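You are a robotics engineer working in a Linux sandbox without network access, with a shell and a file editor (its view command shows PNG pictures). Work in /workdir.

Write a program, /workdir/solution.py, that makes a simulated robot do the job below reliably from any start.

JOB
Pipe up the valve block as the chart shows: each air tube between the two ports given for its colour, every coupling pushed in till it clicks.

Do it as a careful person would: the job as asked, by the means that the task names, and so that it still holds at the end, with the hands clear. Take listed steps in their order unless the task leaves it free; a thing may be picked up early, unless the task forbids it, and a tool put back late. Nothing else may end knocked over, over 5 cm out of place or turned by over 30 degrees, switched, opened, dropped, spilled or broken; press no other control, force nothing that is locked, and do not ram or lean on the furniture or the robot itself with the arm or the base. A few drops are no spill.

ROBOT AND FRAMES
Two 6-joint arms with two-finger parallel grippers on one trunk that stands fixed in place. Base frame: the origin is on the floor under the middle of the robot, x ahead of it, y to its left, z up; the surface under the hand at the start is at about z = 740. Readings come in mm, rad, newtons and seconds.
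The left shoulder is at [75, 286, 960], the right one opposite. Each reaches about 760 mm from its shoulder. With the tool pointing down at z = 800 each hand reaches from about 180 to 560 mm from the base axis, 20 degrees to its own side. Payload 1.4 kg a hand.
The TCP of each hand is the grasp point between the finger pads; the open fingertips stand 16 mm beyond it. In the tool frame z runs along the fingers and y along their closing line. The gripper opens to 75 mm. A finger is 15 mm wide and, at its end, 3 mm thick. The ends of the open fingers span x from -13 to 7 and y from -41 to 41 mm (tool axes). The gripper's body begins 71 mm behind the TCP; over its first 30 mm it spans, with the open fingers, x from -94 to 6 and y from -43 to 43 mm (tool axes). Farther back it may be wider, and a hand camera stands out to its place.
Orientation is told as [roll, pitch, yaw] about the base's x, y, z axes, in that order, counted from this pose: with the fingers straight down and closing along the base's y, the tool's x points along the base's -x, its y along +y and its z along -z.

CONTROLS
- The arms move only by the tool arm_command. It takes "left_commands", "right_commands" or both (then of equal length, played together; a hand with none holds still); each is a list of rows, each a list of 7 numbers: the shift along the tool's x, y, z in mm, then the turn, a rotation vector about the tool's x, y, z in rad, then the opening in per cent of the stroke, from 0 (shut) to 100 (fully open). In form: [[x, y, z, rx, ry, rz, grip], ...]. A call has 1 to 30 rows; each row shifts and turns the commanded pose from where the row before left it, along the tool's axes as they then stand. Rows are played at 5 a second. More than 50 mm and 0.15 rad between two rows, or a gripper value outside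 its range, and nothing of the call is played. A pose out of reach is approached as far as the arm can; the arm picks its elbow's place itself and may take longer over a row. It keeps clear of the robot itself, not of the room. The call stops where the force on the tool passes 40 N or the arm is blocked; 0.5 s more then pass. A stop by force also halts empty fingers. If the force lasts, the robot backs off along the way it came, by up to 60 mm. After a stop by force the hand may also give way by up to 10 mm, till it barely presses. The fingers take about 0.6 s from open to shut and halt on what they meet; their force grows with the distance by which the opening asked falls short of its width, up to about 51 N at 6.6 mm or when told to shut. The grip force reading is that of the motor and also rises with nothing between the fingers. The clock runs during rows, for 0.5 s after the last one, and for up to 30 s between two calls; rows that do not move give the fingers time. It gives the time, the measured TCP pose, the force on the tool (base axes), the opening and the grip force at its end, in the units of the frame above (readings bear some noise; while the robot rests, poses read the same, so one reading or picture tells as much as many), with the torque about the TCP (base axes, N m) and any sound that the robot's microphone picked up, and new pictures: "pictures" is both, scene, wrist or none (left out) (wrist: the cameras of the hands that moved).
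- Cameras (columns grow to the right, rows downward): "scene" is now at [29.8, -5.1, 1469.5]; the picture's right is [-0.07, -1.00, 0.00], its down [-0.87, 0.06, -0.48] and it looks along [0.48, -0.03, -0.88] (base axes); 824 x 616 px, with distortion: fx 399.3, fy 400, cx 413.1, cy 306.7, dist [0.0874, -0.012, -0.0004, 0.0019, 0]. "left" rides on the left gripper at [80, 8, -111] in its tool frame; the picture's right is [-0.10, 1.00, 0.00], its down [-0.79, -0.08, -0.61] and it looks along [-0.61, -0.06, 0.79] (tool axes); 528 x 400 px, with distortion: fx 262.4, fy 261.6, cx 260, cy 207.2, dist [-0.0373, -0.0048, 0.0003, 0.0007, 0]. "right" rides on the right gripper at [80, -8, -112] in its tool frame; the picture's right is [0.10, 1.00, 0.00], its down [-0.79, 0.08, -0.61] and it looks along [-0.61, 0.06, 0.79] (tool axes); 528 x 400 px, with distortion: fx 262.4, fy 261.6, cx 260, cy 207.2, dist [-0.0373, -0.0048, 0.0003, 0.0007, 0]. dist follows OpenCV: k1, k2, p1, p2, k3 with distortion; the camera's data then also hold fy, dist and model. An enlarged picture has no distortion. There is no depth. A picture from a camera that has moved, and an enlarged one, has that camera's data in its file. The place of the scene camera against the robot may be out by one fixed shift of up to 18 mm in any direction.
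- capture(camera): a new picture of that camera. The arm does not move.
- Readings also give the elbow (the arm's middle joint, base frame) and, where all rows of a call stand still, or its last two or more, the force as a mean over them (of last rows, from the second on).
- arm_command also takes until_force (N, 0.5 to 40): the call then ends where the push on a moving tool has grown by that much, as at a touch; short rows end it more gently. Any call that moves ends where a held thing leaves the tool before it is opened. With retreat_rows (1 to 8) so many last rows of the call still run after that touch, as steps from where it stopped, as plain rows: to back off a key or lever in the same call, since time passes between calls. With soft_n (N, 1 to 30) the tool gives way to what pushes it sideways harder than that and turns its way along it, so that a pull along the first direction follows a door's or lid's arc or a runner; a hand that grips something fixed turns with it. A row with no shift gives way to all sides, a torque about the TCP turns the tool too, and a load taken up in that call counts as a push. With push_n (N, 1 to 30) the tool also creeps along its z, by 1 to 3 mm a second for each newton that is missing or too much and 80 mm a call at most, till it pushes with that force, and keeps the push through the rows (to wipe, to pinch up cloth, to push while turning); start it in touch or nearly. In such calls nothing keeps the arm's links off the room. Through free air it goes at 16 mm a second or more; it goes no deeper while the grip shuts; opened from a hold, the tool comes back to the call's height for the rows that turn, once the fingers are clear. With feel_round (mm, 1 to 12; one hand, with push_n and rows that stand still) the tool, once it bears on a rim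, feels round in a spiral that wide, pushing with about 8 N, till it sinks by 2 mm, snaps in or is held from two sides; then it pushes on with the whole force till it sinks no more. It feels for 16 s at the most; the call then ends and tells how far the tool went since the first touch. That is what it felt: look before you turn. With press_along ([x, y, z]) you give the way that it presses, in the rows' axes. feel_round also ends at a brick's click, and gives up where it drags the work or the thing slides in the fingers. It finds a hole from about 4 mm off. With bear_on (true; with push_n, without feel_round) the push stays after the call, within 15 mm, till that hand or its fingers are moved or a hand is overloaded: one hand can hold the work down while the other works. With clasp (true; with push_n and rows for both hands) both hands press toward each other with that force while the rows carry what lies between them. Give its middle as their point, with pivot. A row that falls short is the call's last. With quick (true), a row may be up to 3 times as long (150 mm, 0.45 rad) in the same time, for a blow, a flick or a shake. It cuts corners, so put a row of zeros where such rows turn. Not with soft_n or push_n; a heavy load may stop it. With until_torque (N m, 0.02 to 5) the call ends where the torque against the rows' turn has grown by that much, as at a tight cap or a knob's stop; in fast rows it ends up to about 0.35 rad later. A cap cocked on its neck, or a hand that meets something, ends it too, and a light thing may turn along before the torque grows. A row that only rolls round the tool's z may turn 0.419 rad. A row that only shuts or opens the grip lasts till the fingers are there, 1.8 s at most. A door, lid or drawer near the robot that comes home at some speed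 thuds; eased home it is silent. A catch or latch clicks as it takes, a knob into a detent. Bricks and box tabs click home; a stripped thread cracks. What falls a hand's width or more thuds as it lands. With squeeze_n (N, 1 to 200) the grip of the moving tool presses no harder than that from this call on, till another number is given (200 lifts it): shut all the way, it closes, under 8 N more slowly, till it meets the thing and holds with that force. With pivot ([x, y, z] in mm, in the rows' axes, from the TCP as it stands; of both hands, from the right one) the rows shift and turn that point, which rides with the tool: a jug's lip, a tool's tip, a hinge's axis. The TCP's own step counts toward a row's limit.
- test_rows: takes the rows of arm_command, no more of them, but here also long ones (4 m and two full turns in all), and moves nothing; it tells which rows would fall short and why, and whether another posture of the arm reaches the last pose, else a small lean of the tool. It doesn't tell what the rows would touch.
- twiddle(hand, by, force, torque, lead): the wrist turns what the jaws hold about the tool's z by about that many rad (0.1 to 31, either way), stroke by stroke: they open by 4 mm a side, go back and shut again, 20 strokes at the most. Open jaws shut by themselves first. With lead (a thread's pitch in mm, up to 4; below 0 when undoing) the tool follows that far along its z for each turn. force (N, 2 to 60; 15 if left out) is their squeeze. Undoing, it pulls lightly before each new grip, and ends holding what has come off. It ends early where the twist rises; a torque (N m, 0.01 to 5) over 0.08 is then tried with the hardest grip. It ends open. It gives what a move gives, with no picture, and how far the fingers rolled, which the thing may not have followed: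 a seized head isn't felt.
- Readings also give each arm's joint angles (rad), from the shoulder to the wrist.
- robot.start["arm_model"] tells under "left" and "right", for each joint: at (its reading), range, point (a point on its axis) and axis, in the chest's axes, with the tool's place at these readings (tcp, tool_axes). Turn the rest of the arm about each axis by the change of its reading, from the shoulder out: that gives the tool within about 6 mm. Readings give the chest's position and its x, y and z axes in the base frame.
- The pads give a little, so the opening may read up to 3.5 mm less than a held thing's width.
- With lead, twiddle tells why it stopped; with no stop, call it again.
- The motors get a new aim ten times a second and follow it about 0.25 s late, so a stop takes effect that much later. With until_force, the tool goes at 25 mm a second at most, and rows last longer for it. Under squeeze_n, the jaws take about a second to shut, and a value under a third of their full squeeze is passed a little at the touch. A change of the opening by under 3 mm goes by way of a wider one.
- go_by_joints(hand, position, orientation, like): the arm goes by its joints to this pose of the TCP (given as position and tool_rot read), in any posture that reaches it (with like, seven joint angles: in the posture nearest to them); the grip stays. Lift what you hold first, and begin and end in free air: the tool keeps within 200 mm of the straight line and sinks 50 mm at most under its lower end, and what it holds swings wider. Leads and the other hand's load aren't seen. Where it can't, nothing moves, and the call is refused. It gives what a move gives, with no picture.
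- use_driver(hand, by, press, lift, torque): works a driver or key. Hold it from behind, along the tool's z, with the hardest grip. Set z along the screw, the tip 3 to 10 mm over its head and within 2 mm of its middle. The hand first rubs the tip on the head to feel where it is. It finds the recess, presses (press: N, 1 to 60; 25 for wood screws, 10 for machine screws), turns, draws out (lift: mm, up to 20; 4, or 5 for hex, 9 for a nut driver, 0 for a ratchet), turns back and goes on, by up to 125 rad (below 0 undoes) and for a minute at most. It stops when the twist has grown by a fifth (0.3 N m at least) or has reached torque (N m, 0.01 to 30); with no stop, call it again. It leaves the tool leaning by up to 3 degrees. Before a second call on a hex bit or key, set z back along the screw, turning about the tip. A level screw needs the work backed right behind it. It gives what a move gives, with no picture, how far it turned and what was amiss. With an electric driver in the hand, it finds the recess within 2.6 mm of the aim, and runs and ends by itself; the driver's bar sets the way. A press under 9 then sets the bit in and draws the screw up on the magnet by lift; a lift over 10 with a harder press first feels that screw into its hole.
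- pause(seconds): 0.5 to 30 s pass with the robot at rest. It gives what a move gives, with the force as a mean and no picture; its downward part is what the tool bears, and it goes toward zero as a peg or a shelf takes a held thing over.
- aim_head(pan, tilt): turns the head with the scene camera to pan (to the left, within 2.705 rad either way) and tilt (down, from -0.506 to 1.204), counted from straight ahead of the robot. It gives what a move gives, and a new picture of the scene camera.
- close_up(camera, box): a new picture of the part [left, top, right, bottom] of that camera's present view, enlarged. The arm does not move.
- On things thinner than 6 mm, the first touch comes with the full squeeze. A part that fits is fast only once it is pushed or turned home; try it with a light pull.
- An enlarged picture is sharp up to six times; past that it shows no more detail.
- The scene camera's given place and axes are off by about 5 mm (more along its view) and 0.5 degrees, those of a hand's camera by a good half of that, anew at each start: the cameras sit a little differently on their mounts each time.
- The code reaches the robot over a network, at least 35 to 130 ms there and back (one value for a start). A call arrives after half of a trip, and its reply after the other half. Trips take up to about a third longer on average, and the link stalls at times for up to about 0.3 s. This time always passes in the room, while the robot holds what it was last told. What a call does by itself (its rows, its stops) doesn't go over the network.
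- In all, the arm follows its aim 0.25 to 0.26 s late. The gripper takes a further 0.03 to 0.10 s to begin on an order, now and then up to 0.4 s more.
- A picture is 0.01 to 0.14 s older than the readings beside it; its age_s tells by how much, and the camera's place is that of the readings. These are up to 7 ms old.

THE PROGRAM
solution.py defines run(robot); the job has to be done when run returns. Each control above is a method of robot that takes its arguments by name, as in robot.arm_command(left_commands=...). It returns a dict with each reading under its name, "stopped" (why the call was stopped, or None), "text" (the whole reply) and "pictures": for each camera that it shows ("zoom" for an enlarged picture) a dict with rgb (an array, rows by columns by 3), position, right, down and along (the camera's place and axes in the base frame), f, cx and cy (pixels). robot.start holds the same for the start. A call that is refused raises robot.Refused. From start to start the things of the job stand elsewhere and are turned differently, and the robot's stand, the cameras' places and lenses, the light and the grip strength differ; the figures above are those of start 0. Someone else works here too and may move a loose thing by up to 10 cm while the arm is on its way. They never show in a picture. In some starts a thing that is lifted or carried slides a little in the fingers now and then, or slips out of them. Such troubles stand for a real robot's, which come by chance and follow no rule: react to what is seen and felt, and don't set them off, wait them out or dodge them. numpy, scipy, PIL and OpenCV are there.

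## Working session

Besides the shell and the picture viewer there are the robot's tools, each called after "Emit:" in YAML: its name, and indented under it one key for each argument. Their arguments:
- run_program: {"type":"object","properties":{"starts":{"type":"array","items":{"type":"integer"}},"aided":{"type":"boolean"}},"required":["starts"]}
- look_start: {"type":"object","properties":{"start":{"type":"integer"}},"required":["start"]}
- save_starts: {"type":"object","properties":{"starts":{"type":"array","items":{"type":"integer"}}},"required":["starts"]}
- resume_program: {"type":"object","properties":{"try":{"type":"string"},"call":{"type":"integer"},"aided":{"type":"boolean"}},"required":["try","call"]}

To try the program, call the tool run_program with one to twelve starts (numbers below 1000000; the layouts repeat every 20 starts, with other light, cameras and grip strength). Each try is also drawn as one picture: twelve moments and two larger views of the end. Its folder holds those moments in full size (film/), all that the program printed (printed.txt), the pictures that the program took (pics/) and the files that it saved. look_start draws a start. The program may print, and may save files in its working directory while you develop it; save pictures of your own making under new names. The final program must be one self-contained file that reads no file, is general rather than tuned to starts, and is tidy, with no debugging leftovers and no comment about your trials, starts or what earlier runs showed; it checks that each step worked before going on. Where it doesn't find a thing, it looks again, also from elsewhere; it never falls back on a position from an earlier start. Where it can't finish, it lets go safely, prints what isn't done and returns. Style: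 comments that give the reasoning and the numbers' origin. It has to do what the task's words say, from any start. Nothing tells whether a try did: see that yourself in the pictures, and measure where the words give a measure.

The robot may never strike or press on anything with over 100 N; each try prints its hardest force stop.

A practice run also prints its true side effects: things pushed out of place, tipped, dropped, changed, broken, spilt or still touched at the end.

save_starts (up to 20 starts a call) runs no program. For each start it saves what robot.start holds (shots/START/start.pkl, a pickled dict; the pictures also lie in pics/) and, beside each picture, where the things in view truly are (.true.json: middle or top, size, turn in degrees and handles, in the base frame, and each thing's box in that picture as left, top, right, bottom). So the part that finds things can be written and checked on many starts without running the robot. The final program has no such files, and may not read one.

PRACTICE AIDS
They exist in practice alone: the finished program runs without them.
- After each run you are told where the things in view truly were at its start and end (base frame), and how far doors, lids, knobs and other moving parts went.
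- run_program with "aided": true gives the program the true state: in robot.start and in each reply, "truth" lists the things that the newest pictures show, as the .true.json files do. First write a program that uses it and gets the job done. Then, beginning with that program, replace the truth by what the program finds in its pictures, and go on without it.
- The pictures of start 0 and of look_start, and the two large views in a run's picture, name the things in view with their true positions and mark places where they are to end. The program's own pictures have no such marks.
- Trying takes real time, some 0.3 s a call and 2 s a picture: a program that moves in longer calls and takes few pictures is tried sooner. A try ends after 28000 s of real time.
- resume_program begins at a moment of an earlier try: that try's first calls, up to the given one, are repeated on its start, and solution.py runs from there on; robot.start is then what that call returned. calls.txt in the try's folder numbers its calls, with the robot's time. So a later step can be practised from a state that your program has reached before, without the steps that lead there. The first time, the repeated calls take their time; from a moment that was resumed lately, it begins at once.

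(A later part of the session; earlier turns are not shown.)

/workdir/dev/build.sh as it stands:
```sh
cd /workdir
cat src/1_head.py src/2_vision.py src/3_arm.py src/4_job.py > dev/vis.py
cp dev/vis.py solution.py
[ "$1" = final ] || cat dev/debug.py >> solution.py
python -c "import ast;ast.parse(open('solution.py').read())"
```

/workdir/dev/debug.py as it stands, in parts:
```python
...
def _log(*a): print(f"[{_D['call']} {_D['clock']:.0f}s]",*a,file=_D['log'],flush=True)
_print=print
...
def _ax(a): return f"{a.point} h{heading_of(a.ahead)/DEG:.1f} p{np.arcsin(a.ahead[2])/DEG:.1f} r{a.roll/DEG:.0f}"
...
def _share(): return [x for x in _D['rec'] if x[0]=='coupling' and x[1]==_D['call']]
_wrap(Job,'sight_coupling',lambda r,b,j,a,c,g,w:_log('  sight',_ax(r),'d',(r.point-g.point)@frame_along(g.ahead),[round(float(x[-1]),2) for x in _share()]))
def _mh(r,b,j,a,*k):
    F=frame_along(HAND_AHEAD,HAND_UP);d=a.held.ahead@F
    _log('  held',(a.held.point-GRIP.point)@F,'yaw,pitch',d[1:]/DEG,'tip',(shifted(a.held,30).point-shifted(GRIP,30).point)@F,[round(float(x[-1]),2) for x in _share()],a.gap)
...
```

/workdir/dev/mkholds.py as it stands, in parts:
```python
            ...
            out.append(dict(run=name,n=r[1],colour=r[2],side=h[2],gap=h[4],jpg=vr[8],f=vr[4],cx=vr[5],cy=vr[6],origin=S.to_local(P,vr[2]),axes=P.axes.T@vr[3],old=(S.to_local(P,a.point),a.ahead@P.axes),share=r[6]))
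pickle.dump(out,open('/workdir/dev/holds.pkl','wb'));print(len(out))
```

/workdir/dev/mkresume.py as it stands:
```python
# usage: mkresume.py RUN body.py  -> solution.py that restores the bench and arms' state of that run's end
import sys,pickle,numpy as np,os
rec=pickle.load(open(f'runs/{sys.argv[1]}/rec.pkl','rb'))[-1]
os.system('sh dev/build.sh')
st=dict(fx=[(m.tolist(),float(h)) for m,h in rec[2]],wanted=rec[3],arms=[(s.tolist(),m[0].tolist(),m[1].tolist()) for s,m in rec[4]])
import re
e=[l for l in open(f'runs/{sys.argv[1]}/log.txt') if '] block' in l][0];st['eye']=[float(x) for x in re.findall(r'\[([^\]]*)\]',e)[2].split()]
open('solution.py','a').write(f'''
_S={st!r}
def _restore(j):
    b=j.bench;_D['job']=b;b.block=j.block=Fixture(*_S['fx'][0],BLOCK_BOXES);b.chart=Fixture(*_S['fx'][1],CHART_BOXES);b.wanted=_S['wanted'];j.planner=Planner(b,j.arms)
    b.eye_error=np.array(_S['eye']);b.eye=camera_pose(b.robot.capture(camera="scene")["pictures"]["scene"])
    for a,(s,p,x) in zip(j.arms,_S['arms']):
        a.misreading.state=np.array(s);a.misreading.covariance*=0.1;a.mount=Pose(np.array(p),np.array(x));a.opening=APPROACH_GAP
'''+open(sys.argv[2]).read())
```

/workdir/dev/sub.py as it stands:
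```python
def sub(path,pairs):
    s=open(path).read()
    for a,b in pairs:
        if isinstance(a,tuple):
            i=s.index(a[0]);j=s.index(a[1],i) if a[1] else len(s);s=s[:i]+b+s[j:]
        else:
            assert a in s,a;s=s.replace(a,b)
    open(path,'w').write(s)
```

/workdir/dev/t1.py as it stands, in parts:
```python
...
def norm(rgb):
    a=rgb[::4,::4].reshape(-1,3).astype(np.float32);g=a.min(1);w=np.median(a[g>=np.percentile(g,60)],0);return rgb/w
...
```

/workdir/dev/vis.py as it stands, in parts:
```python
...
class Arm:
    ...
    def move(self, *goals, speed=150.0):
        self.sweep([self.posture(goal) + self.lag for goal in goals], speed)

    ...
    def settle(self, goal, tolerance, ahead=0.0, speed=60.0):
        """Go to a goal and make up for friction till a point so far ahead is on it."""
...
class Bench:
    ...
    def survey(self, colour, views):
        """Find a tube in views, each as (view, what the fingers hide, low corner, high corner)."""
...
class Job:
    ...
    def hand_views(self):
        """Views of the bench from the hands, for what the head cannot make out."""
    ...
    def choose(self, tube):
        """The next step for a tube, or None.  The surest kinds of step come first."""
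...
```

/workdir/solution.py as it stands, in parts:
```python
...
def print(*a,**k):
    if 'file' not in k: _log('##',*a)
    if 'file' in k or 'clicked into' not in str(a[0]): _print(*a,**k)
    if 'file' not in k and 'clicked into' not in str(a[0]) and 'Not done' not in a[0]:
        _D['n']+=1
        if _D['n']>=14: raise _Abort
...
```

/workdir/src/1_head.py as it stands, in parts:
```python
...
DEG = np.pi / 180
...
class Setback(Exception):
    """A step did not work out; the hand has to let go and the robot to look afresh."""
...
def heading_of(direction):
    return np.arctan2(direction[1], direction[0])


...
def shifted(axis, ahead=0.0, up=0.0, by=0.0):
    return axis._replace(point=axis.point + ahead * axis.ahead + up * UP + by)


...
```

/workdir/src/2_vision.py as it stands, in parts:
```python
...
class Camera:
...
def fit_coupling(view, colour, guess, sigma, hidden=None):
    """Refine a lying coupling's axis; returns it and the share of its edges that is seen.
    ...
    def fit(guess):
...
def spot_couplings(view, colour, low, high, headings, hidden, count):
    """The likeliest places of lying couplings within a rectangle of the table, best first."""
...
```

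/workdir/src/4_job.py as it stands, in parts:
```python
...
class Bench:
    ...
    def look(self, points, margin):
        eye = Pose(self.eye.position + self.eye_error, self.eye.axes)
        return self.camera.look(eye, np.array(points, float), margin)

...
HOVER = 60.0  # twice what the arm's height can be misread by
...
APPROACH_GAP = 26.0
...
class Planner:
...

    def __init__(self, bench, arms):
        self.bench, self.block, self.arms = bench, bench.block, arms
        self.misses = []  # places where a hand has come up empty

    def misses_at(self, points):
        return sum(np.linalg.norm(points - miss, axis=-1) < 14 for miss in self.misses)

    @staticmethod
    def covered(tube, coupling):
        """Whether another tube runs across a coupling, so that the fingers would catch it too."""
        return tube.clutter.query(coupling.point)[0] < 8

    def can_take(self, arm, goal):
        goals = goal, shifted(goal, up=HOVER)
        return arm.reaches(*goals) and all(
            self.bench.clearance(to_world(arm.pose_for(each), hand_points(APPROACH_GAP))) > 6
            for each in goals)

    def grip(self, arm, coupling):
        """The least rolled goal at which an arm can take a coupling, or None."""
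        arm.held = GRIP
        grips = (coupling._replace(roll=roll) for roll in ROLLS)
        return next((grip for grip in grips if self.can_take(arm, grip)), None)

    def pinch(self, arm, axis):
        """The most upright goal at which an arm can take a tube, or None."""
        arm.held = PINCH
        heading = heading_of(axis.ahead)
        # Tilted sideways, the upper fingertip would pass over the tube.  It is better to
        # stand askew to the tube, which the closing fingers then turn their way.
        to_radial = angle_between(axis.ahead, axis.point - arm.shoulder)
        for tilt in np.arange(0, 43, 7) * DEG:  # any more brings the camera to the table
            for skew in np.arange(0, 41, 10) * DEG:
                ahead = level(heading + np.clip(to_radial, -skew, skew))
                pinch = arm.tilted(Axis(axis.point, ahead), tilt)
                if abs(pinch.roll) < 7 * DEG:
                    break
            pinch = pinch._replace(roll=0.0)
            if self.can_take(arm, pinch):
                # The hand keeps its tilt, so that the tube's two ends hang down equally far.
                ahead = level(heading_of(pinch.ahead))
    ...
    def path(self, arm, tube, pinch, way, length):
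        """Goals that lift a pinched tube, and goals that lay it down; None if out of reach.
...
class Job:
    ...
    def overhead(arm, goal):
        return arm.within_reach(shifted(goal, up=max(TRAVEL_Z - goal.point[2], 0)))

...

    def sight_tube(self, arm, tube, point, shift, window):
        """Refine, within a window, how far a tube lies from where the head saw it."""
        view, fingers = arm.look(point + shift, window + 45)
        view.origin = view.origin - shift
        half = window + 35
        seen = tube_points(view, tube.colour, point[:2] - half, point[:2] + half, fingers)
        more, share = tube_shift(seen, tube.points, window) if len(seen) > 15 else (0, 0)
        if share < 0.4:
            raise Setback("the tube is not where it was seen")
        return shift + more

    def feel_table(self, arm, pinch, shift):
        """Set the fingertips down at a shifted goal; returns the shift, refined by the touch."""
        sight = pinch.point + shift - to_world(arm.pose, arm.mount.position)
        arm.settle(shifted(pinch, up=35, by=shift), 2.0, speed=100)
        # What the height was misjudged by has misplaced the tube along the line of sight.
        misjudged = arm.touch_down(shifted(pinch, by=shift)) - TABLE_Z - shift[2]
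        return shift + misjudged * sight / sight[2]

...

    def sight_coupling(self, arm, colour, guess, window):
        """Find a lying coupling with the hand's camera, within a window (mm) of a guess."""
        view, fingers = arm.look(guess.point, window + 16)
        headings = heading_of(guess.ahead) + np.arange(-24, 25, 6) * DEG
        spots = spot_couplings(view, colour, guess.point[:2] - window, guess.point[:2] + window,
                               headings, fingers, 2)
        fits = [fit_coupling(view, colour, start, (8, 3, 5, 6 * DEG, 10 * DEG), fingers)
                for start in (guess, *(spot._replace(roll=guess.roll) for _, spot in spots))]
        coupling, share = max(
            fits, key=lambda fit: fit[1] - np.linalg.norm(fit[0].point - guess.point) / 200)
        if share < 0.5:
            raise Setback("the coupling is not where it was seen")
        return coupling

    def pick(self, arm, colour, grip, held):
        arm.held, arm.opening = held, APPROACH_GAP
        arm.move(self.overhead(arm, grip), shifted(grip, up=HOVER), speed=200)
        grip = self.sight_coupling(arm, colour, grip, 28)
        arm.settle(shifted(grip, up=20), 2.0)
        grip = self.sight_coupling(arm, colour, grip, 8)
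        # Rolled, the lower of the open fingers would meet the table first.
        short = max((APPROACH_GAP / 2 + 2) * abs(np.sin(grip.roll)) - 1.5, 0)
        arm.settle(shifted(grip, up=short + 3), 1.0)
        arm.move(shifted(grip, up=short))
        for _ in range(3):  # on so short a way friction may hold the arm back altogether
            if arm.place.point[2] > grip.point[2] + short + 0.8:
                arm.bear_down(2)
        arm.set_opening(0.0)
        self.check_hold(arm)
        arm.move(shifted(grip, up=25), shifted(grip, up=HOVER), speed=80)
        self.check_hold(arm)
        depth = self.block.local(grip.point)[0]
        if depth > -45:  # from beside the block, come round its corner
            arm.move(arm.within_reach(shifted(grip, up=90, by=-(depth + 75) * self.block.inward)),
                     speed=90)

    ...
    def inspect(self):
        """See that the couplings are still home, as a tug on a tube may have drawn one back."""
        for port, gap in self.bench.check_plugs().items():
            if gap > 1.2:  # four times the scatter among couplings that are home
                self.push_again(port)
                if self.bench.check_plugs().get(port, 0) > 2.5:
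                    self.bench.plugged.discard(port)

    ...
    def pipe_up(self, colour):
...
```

View /tmp/a.png

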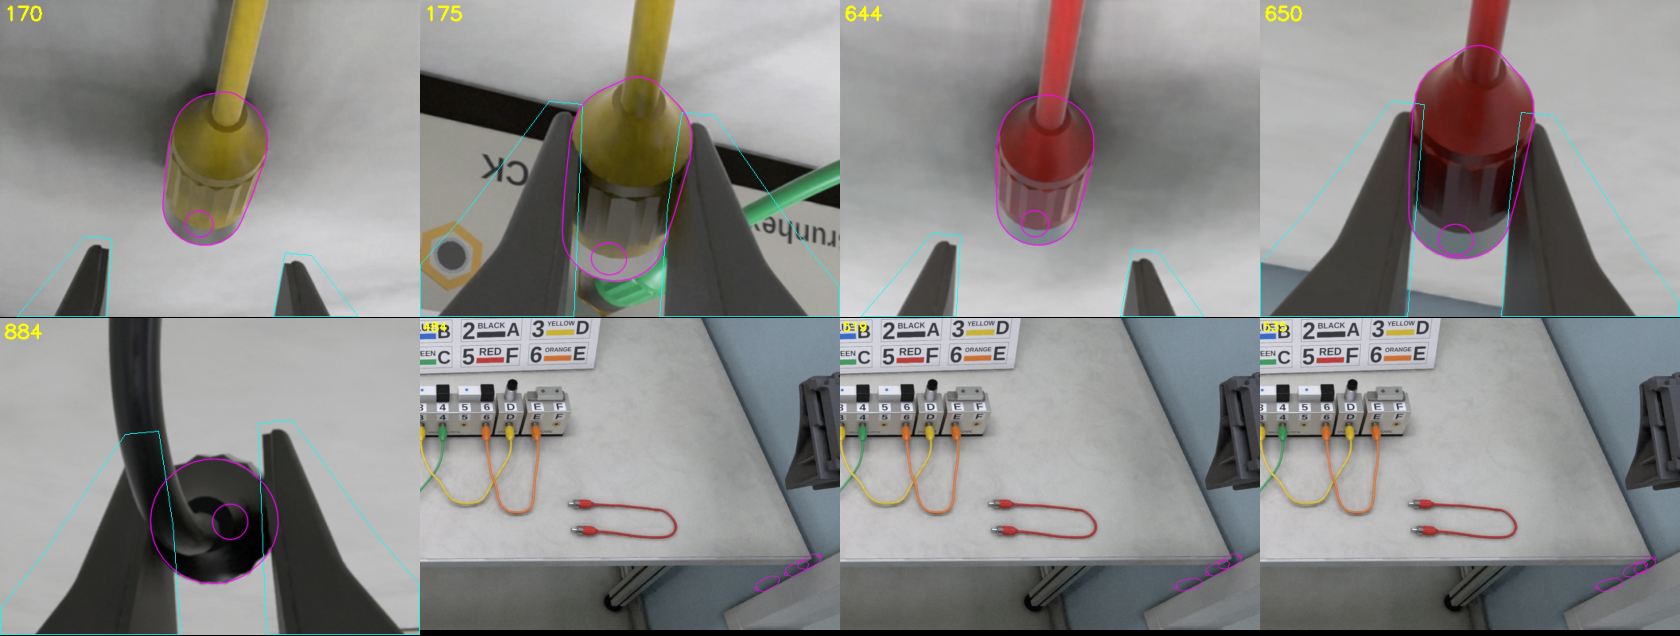

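```bash
cd /workdir; cat > /tmp/e.py <<'E'
import sys; sys.path.insert(0,'/workdir/dev')
from sub import sub
sub('/workdir/src/4_job.py',[
(('''    def sight_coupling(self''','''        # Rolled, the lower of the open'''),
'''    @staticmethod
    def sight_coupling(arm, colour, guess, window, heights):
        """Find a lying coupling with the hand's camera, within a window (mm) of a guess.

        A curl of the tube may hide it from one height, so there are others to look from.
        """
        low, high = guess.point[:2] - window, guess.point[:2] + window
        headings = heading_of(guess.ahead) + np.arange(-24, 25, 6) * DEG
        for up in heights:
            arm.settle(shifted(guess, up=up), window / 4)
            view, fingers = arm.look(guess.point, window + 16)
            spots = spot_couplings(view, colour, low, high, headings, fingers, 2)
            fits = [fit_coupling(view, colour, start, (8, 3, 5, 6 * DEG, 10 * DEG), fingers)
                    for start in (guess, *(spot._replace(roll=guess.roll) for _, spot in spots))]
            coupling, share = max(
                fits, key=lambda fit: fit[1] - np.linalg.norm(fit[0].point - guess.point) / 200)
            if share >= 0.5:
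                return coupling
        raise Setback("the coupling is not where it was seen")

    def pick(self, arm, colour, grip, held):
        arm.held, arm.opening = held, APPROACH_GAP
        arm.move(self.overhead(arm, grip), shifted(grip, up=HOVER), speed=200)
        grip = self.sight_coupling(arm, colour, grip, 28, (HOVER, 40))
        grip = self.sight_coupling(arm, colour, grip, 8, (20, 40, HOVER))
'''),
('''    def sight_tube(self, arm,''','''    @staticmethod
    def sight_tube(arm,'''),
('''    def feel_table(self, arm,''','''    @staticmethod
    def feel_table(arm,'''),
])
sub('/workdir/dev/debug.py',[("lambda r,b,j,a,c,g,w:_log('  sight'","lambda r,b,a,c,g,w,h:_log('  sight'"),
("def _mh(","Job.sight_coupling=staticmethod(Job.sight_coupling)\ndef _mh(")])
E
python /tmp/e.py; cat > /tmp/body.py <<'E'
def _work(j):
    _restore(j);j.bench.plugged={1,2,3,5,6,9,8,10,4}
    j.pipe_up('black')
    j.inspect()
    j.bench.wanted={}
Job.work=_work
E
python dev/mkresume.py 040_start222 /tmp/body.py; sed -n 532,536p runs/040_start222/calls.txt | cut -c1-100
```

```text
532 654.9 s arm_command
533 656.0 s arm_command
534 661.4 s arm_command
535 661.5 s close_up
536 661.6 s close_up
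```

Emit:
resume_program:
  try: "040_start222"
  call: 534

```text
start 222: the program ran to its end; ended at 709 s after 46 calls; force stops 0; side effects: none; picture: runs/041_start222/film.png
truly, at the start (base frame, mm): blue air tube middle [510.0, 413.0, 743.0]; blue coupling middle [490.0, 321.0, 747.0], turned -177.0 degrees; blue coupling middle [540.0, 323.0, 747.0], turned -177.0 degrees; black air tube middle [682.0, 340.0, 743.0]; black coupling middle [610.0, 279.0, 747.0], turned 146.0 degrees; black coupling middle [652.0, 252.0, 747.0], turned 146.0 degrees; yellow air tube middle [518.0, -313.0, 743.0]; yellow coupling middle [467.0, -233.0, 747.0], turned 17.0 degrees; yellow coupling middle [515.0, -219.0, 747.0], turned 17.0 degrees; green air tube middle [447.0, 311.0, 743.0]; green coupling middle [404.0, 227.0, 747.0], turned 168.0 degrees; green coupling middle [453.0, 217.0, 747.0], turned 168.0 degrees; red air tube middle [364.0, -332.0, 743.0]; red coupling middle [345.0, -241.0, 747.0], turned -3.0 degrees; red coupling middle [395.0, -243.0, 747.0], turned -3.0 degrees; orange air tube middle [600.0, -405.0, 743.0]
truly, at the end (base frame, mm): blue air tube middle [435.0, 142.0, 766.0]; blue coupling middle [523.0, 99.0, 782.0], turned -90.0 degrees; blue coupling middle [523.0, 186.0, 782.0], turned -90.0 degrees; black air tube middle [452.0, 147.0, 789.0]; black coupling middle [523.0, 224.0, 782.0], turned 85.0 degrees; black coupling middle [523.0, 61.0, 782.0], turned -91.0 degrees; yellow air tube middle [441.0, -54.0, 767.0]; yellow coupling middle [523.0, 23.0, 782.0], turned -90.0 degrees; yellow coupling middle [523.0, -132.0, 782.0], turned -89.0 degrees; green air tube middle [442.0, 61.0, 765.0];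 green coupling middle [523.0, -15.0, 782.0], turned -90.0 degrees; green coupling middle [523.0, 140.0, 782.0], turned -90.0 degrees; red air tube middle [365.0, -332.0, 743.0]; red coupling middle [347.0, -240.0, 747.0], turned -5.0 degrees; red coupling middle [395.0, -243.0, 747.0], turned -3.0 degrees; orange air tube middle [434.0, -134.0, 765.0]
plugged 10 cpu 10
```

```bash
cd /workdir; cat > /tmp/body.py <<'E'
def _work(j):
    _restore(j);j.bench.plugged={1,2,3,5,6,9,8,10,4}
    views=j.hand_views()
    for c in ('black','red'):
        t=j.bench.survey(c,views);p=j.planner
        _print(c,[_ax(a) for a in t.couplings],[type(f(t,k)).__name__[:4] for f in (p.plugging,p.turning,p.carrying) for k in (True,False)])
        t=t._replace(couplings=[]);_print(type(j.choose(t)).__name__,type(j.choose(t._replace(points=t.points[:0]))).__name__)
    j.bench.plugged=set();j.inspect()
    j.bench.wanted={}
    raise Setback('test')
Job.work=_work
E
python dev/mkresume.py 040_start222 /tmp/body.py
```

```text
(no output)
```

Emit:
resume_program:
  try: "040_start222"
  call: 534

```text
start 222: the program ran to its end; ended at 679 s after 17 calls; force stops 0; side effects: none; picture: runs/042_start222/film.png
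truly, at the start (base frame, mm): blue air tube middle [510.0, 413.0, 743.0]; blue coupling middle [490.0, 321.0, 747.0], turned -177.0 degrees; blue coupling middle [540.0, 323.0, 747.0], turned -177.0 degrees; black air tube middle [682.0, 340.0, 743.0]; black coupling middle [610.0, 279.0, 747.0], turned 146.0 degrees; black coupling middle [652.0, 252.0, 747.0], turned 146.0 degrees; yellow air tube middle [518.0, -313.0, 743.0]; yellow coupling middle [467.0, -233.0, 747.0], turned 17.0 degrees; yellow coupling middle [515.0, -219.0, 747.0], turned 17.0 degrees; green air tube middle [447.0, 311.0, 743.0]; green coupling middle [404.0, 227.0, 747.0], turned 168.0 degrees; green coupling middle [453.0, 217.0, 747.0], turned 168.0 degrees; red air tube middle [364.0, -332.0, 743.0]; red coupling middle [345.0, -241.0, 747.0], turned -3.0 degrees; red coupling middle [395.0, -243.0, 747.0], turned -3.0 degrees; orange air tube middle [600.0, -405.0, 743.0]
truly, at the end (base frame, mm): blue air tube middle [437.0, 141.0, 762.0]; blue coupling middle [523.0, 99.0, 782.0], turned -90.0 degrees; blue coupling middle [523.0, 186.0, 782.0], turned -90.0 degrees; black air tube middle [431.0, 120.0, 782.0]; black coupling middle [458.0, 222.0, 748.0], turned -177.0 degrees; black coupling middle [523.0, 61.0, 782.0], turned -90.0 degrees; yellow air tube middle [441.0, -54.0, 767.0]; yellow coupling middle [523.0, 23.0, 782.0], turned -90.0 degrees; yellow coupling middle [523.0, -132.0, 782.0], turned -89.0 degrees; green air tube middle [442.0, 61.0, 765.0]; green coupling middle [523.0, -15.0, 782.0], turned -90.0 degrees; green coupling middle [523.0, 140.0, 782.0], turned -90.0 degrees; red air tube middle [365.0, -332.0, 743.0]; red coupling middle [347.0, -240.0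, 747.0], turned -5.0 degrees; red coupling middle [395.0, -243.0, 747.0], turned -3.0 degrees; orange air tube middle [434.0, -134.0, 765.0]
black ['[450.9 197.3 747. ] h71.7 p-0.2 r0'] ['Plug', 'Plug', 'Turn', 'Turn', 'Carr', 'Carr']
Carrying NoneType
red ['[ 393.9 -265.7  747. ] h88.3 p-0.1 r0', '[ 347.5 -260.4  747. ] h83.7 p-0.1 r0'] ['None', 'Plug', 'Turn', 'Turn', 'Carr', 'Carr']
NoneType NoneType
Not done: test.
plugged 0 cpu 3
```

```bash
cd /workdir; sh dev/build.sh final; cp solution.py /tmp/final_043.py; wc -l solution.py; grep -nE '^.{101,}$' solution.py; grep -nEi 'open\(|pickle|truth|debug|trial|start [0-9]|TODO|_log' solution.py; python - <<'E'
import ast,re,collections
s=open('/workdir/solution.py').read();t=ast.parse(s)
cnt=collections.Counter(re.findall(r'[A-Za-z_]\w*',s))
names=set()
for n in ast.walk(t):
    if isinstance(n,(ast.FunctionDef,ast.ClassDef)): names.add(n.name)
    elif isinstance(n,ast.alias): names.add(n.asname or n.name)
    elif isinstance(n,ast.Name) and isinstance(n.ctx,ast.Store): names.add(n.id)
    elif isinstance(n,ast.Attribute) and isinstance(n.ctx,ast.Store): names.add(n.attr)
print('unused:',[n for n in names if cnt[n]<2])
for f in ast.walk(t):
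    if isinstance(f,ast.FunctionDef):
        st={n.id for n in ast.walk(f) if isinstance(n,ast.Name) and isinstance(n.ctx,ast.Store)}|{a.arg for a in f.args.args}
        ld={n.id for n in ast.walk(f) if isinstance(n,ast.Name) and isinstance(n.ctx,ast.Load)}
        if st-ld-{'_'}: print(f.name,st-ld-{'_'})
E
```

```text
1834 solution.py
unused: []
```

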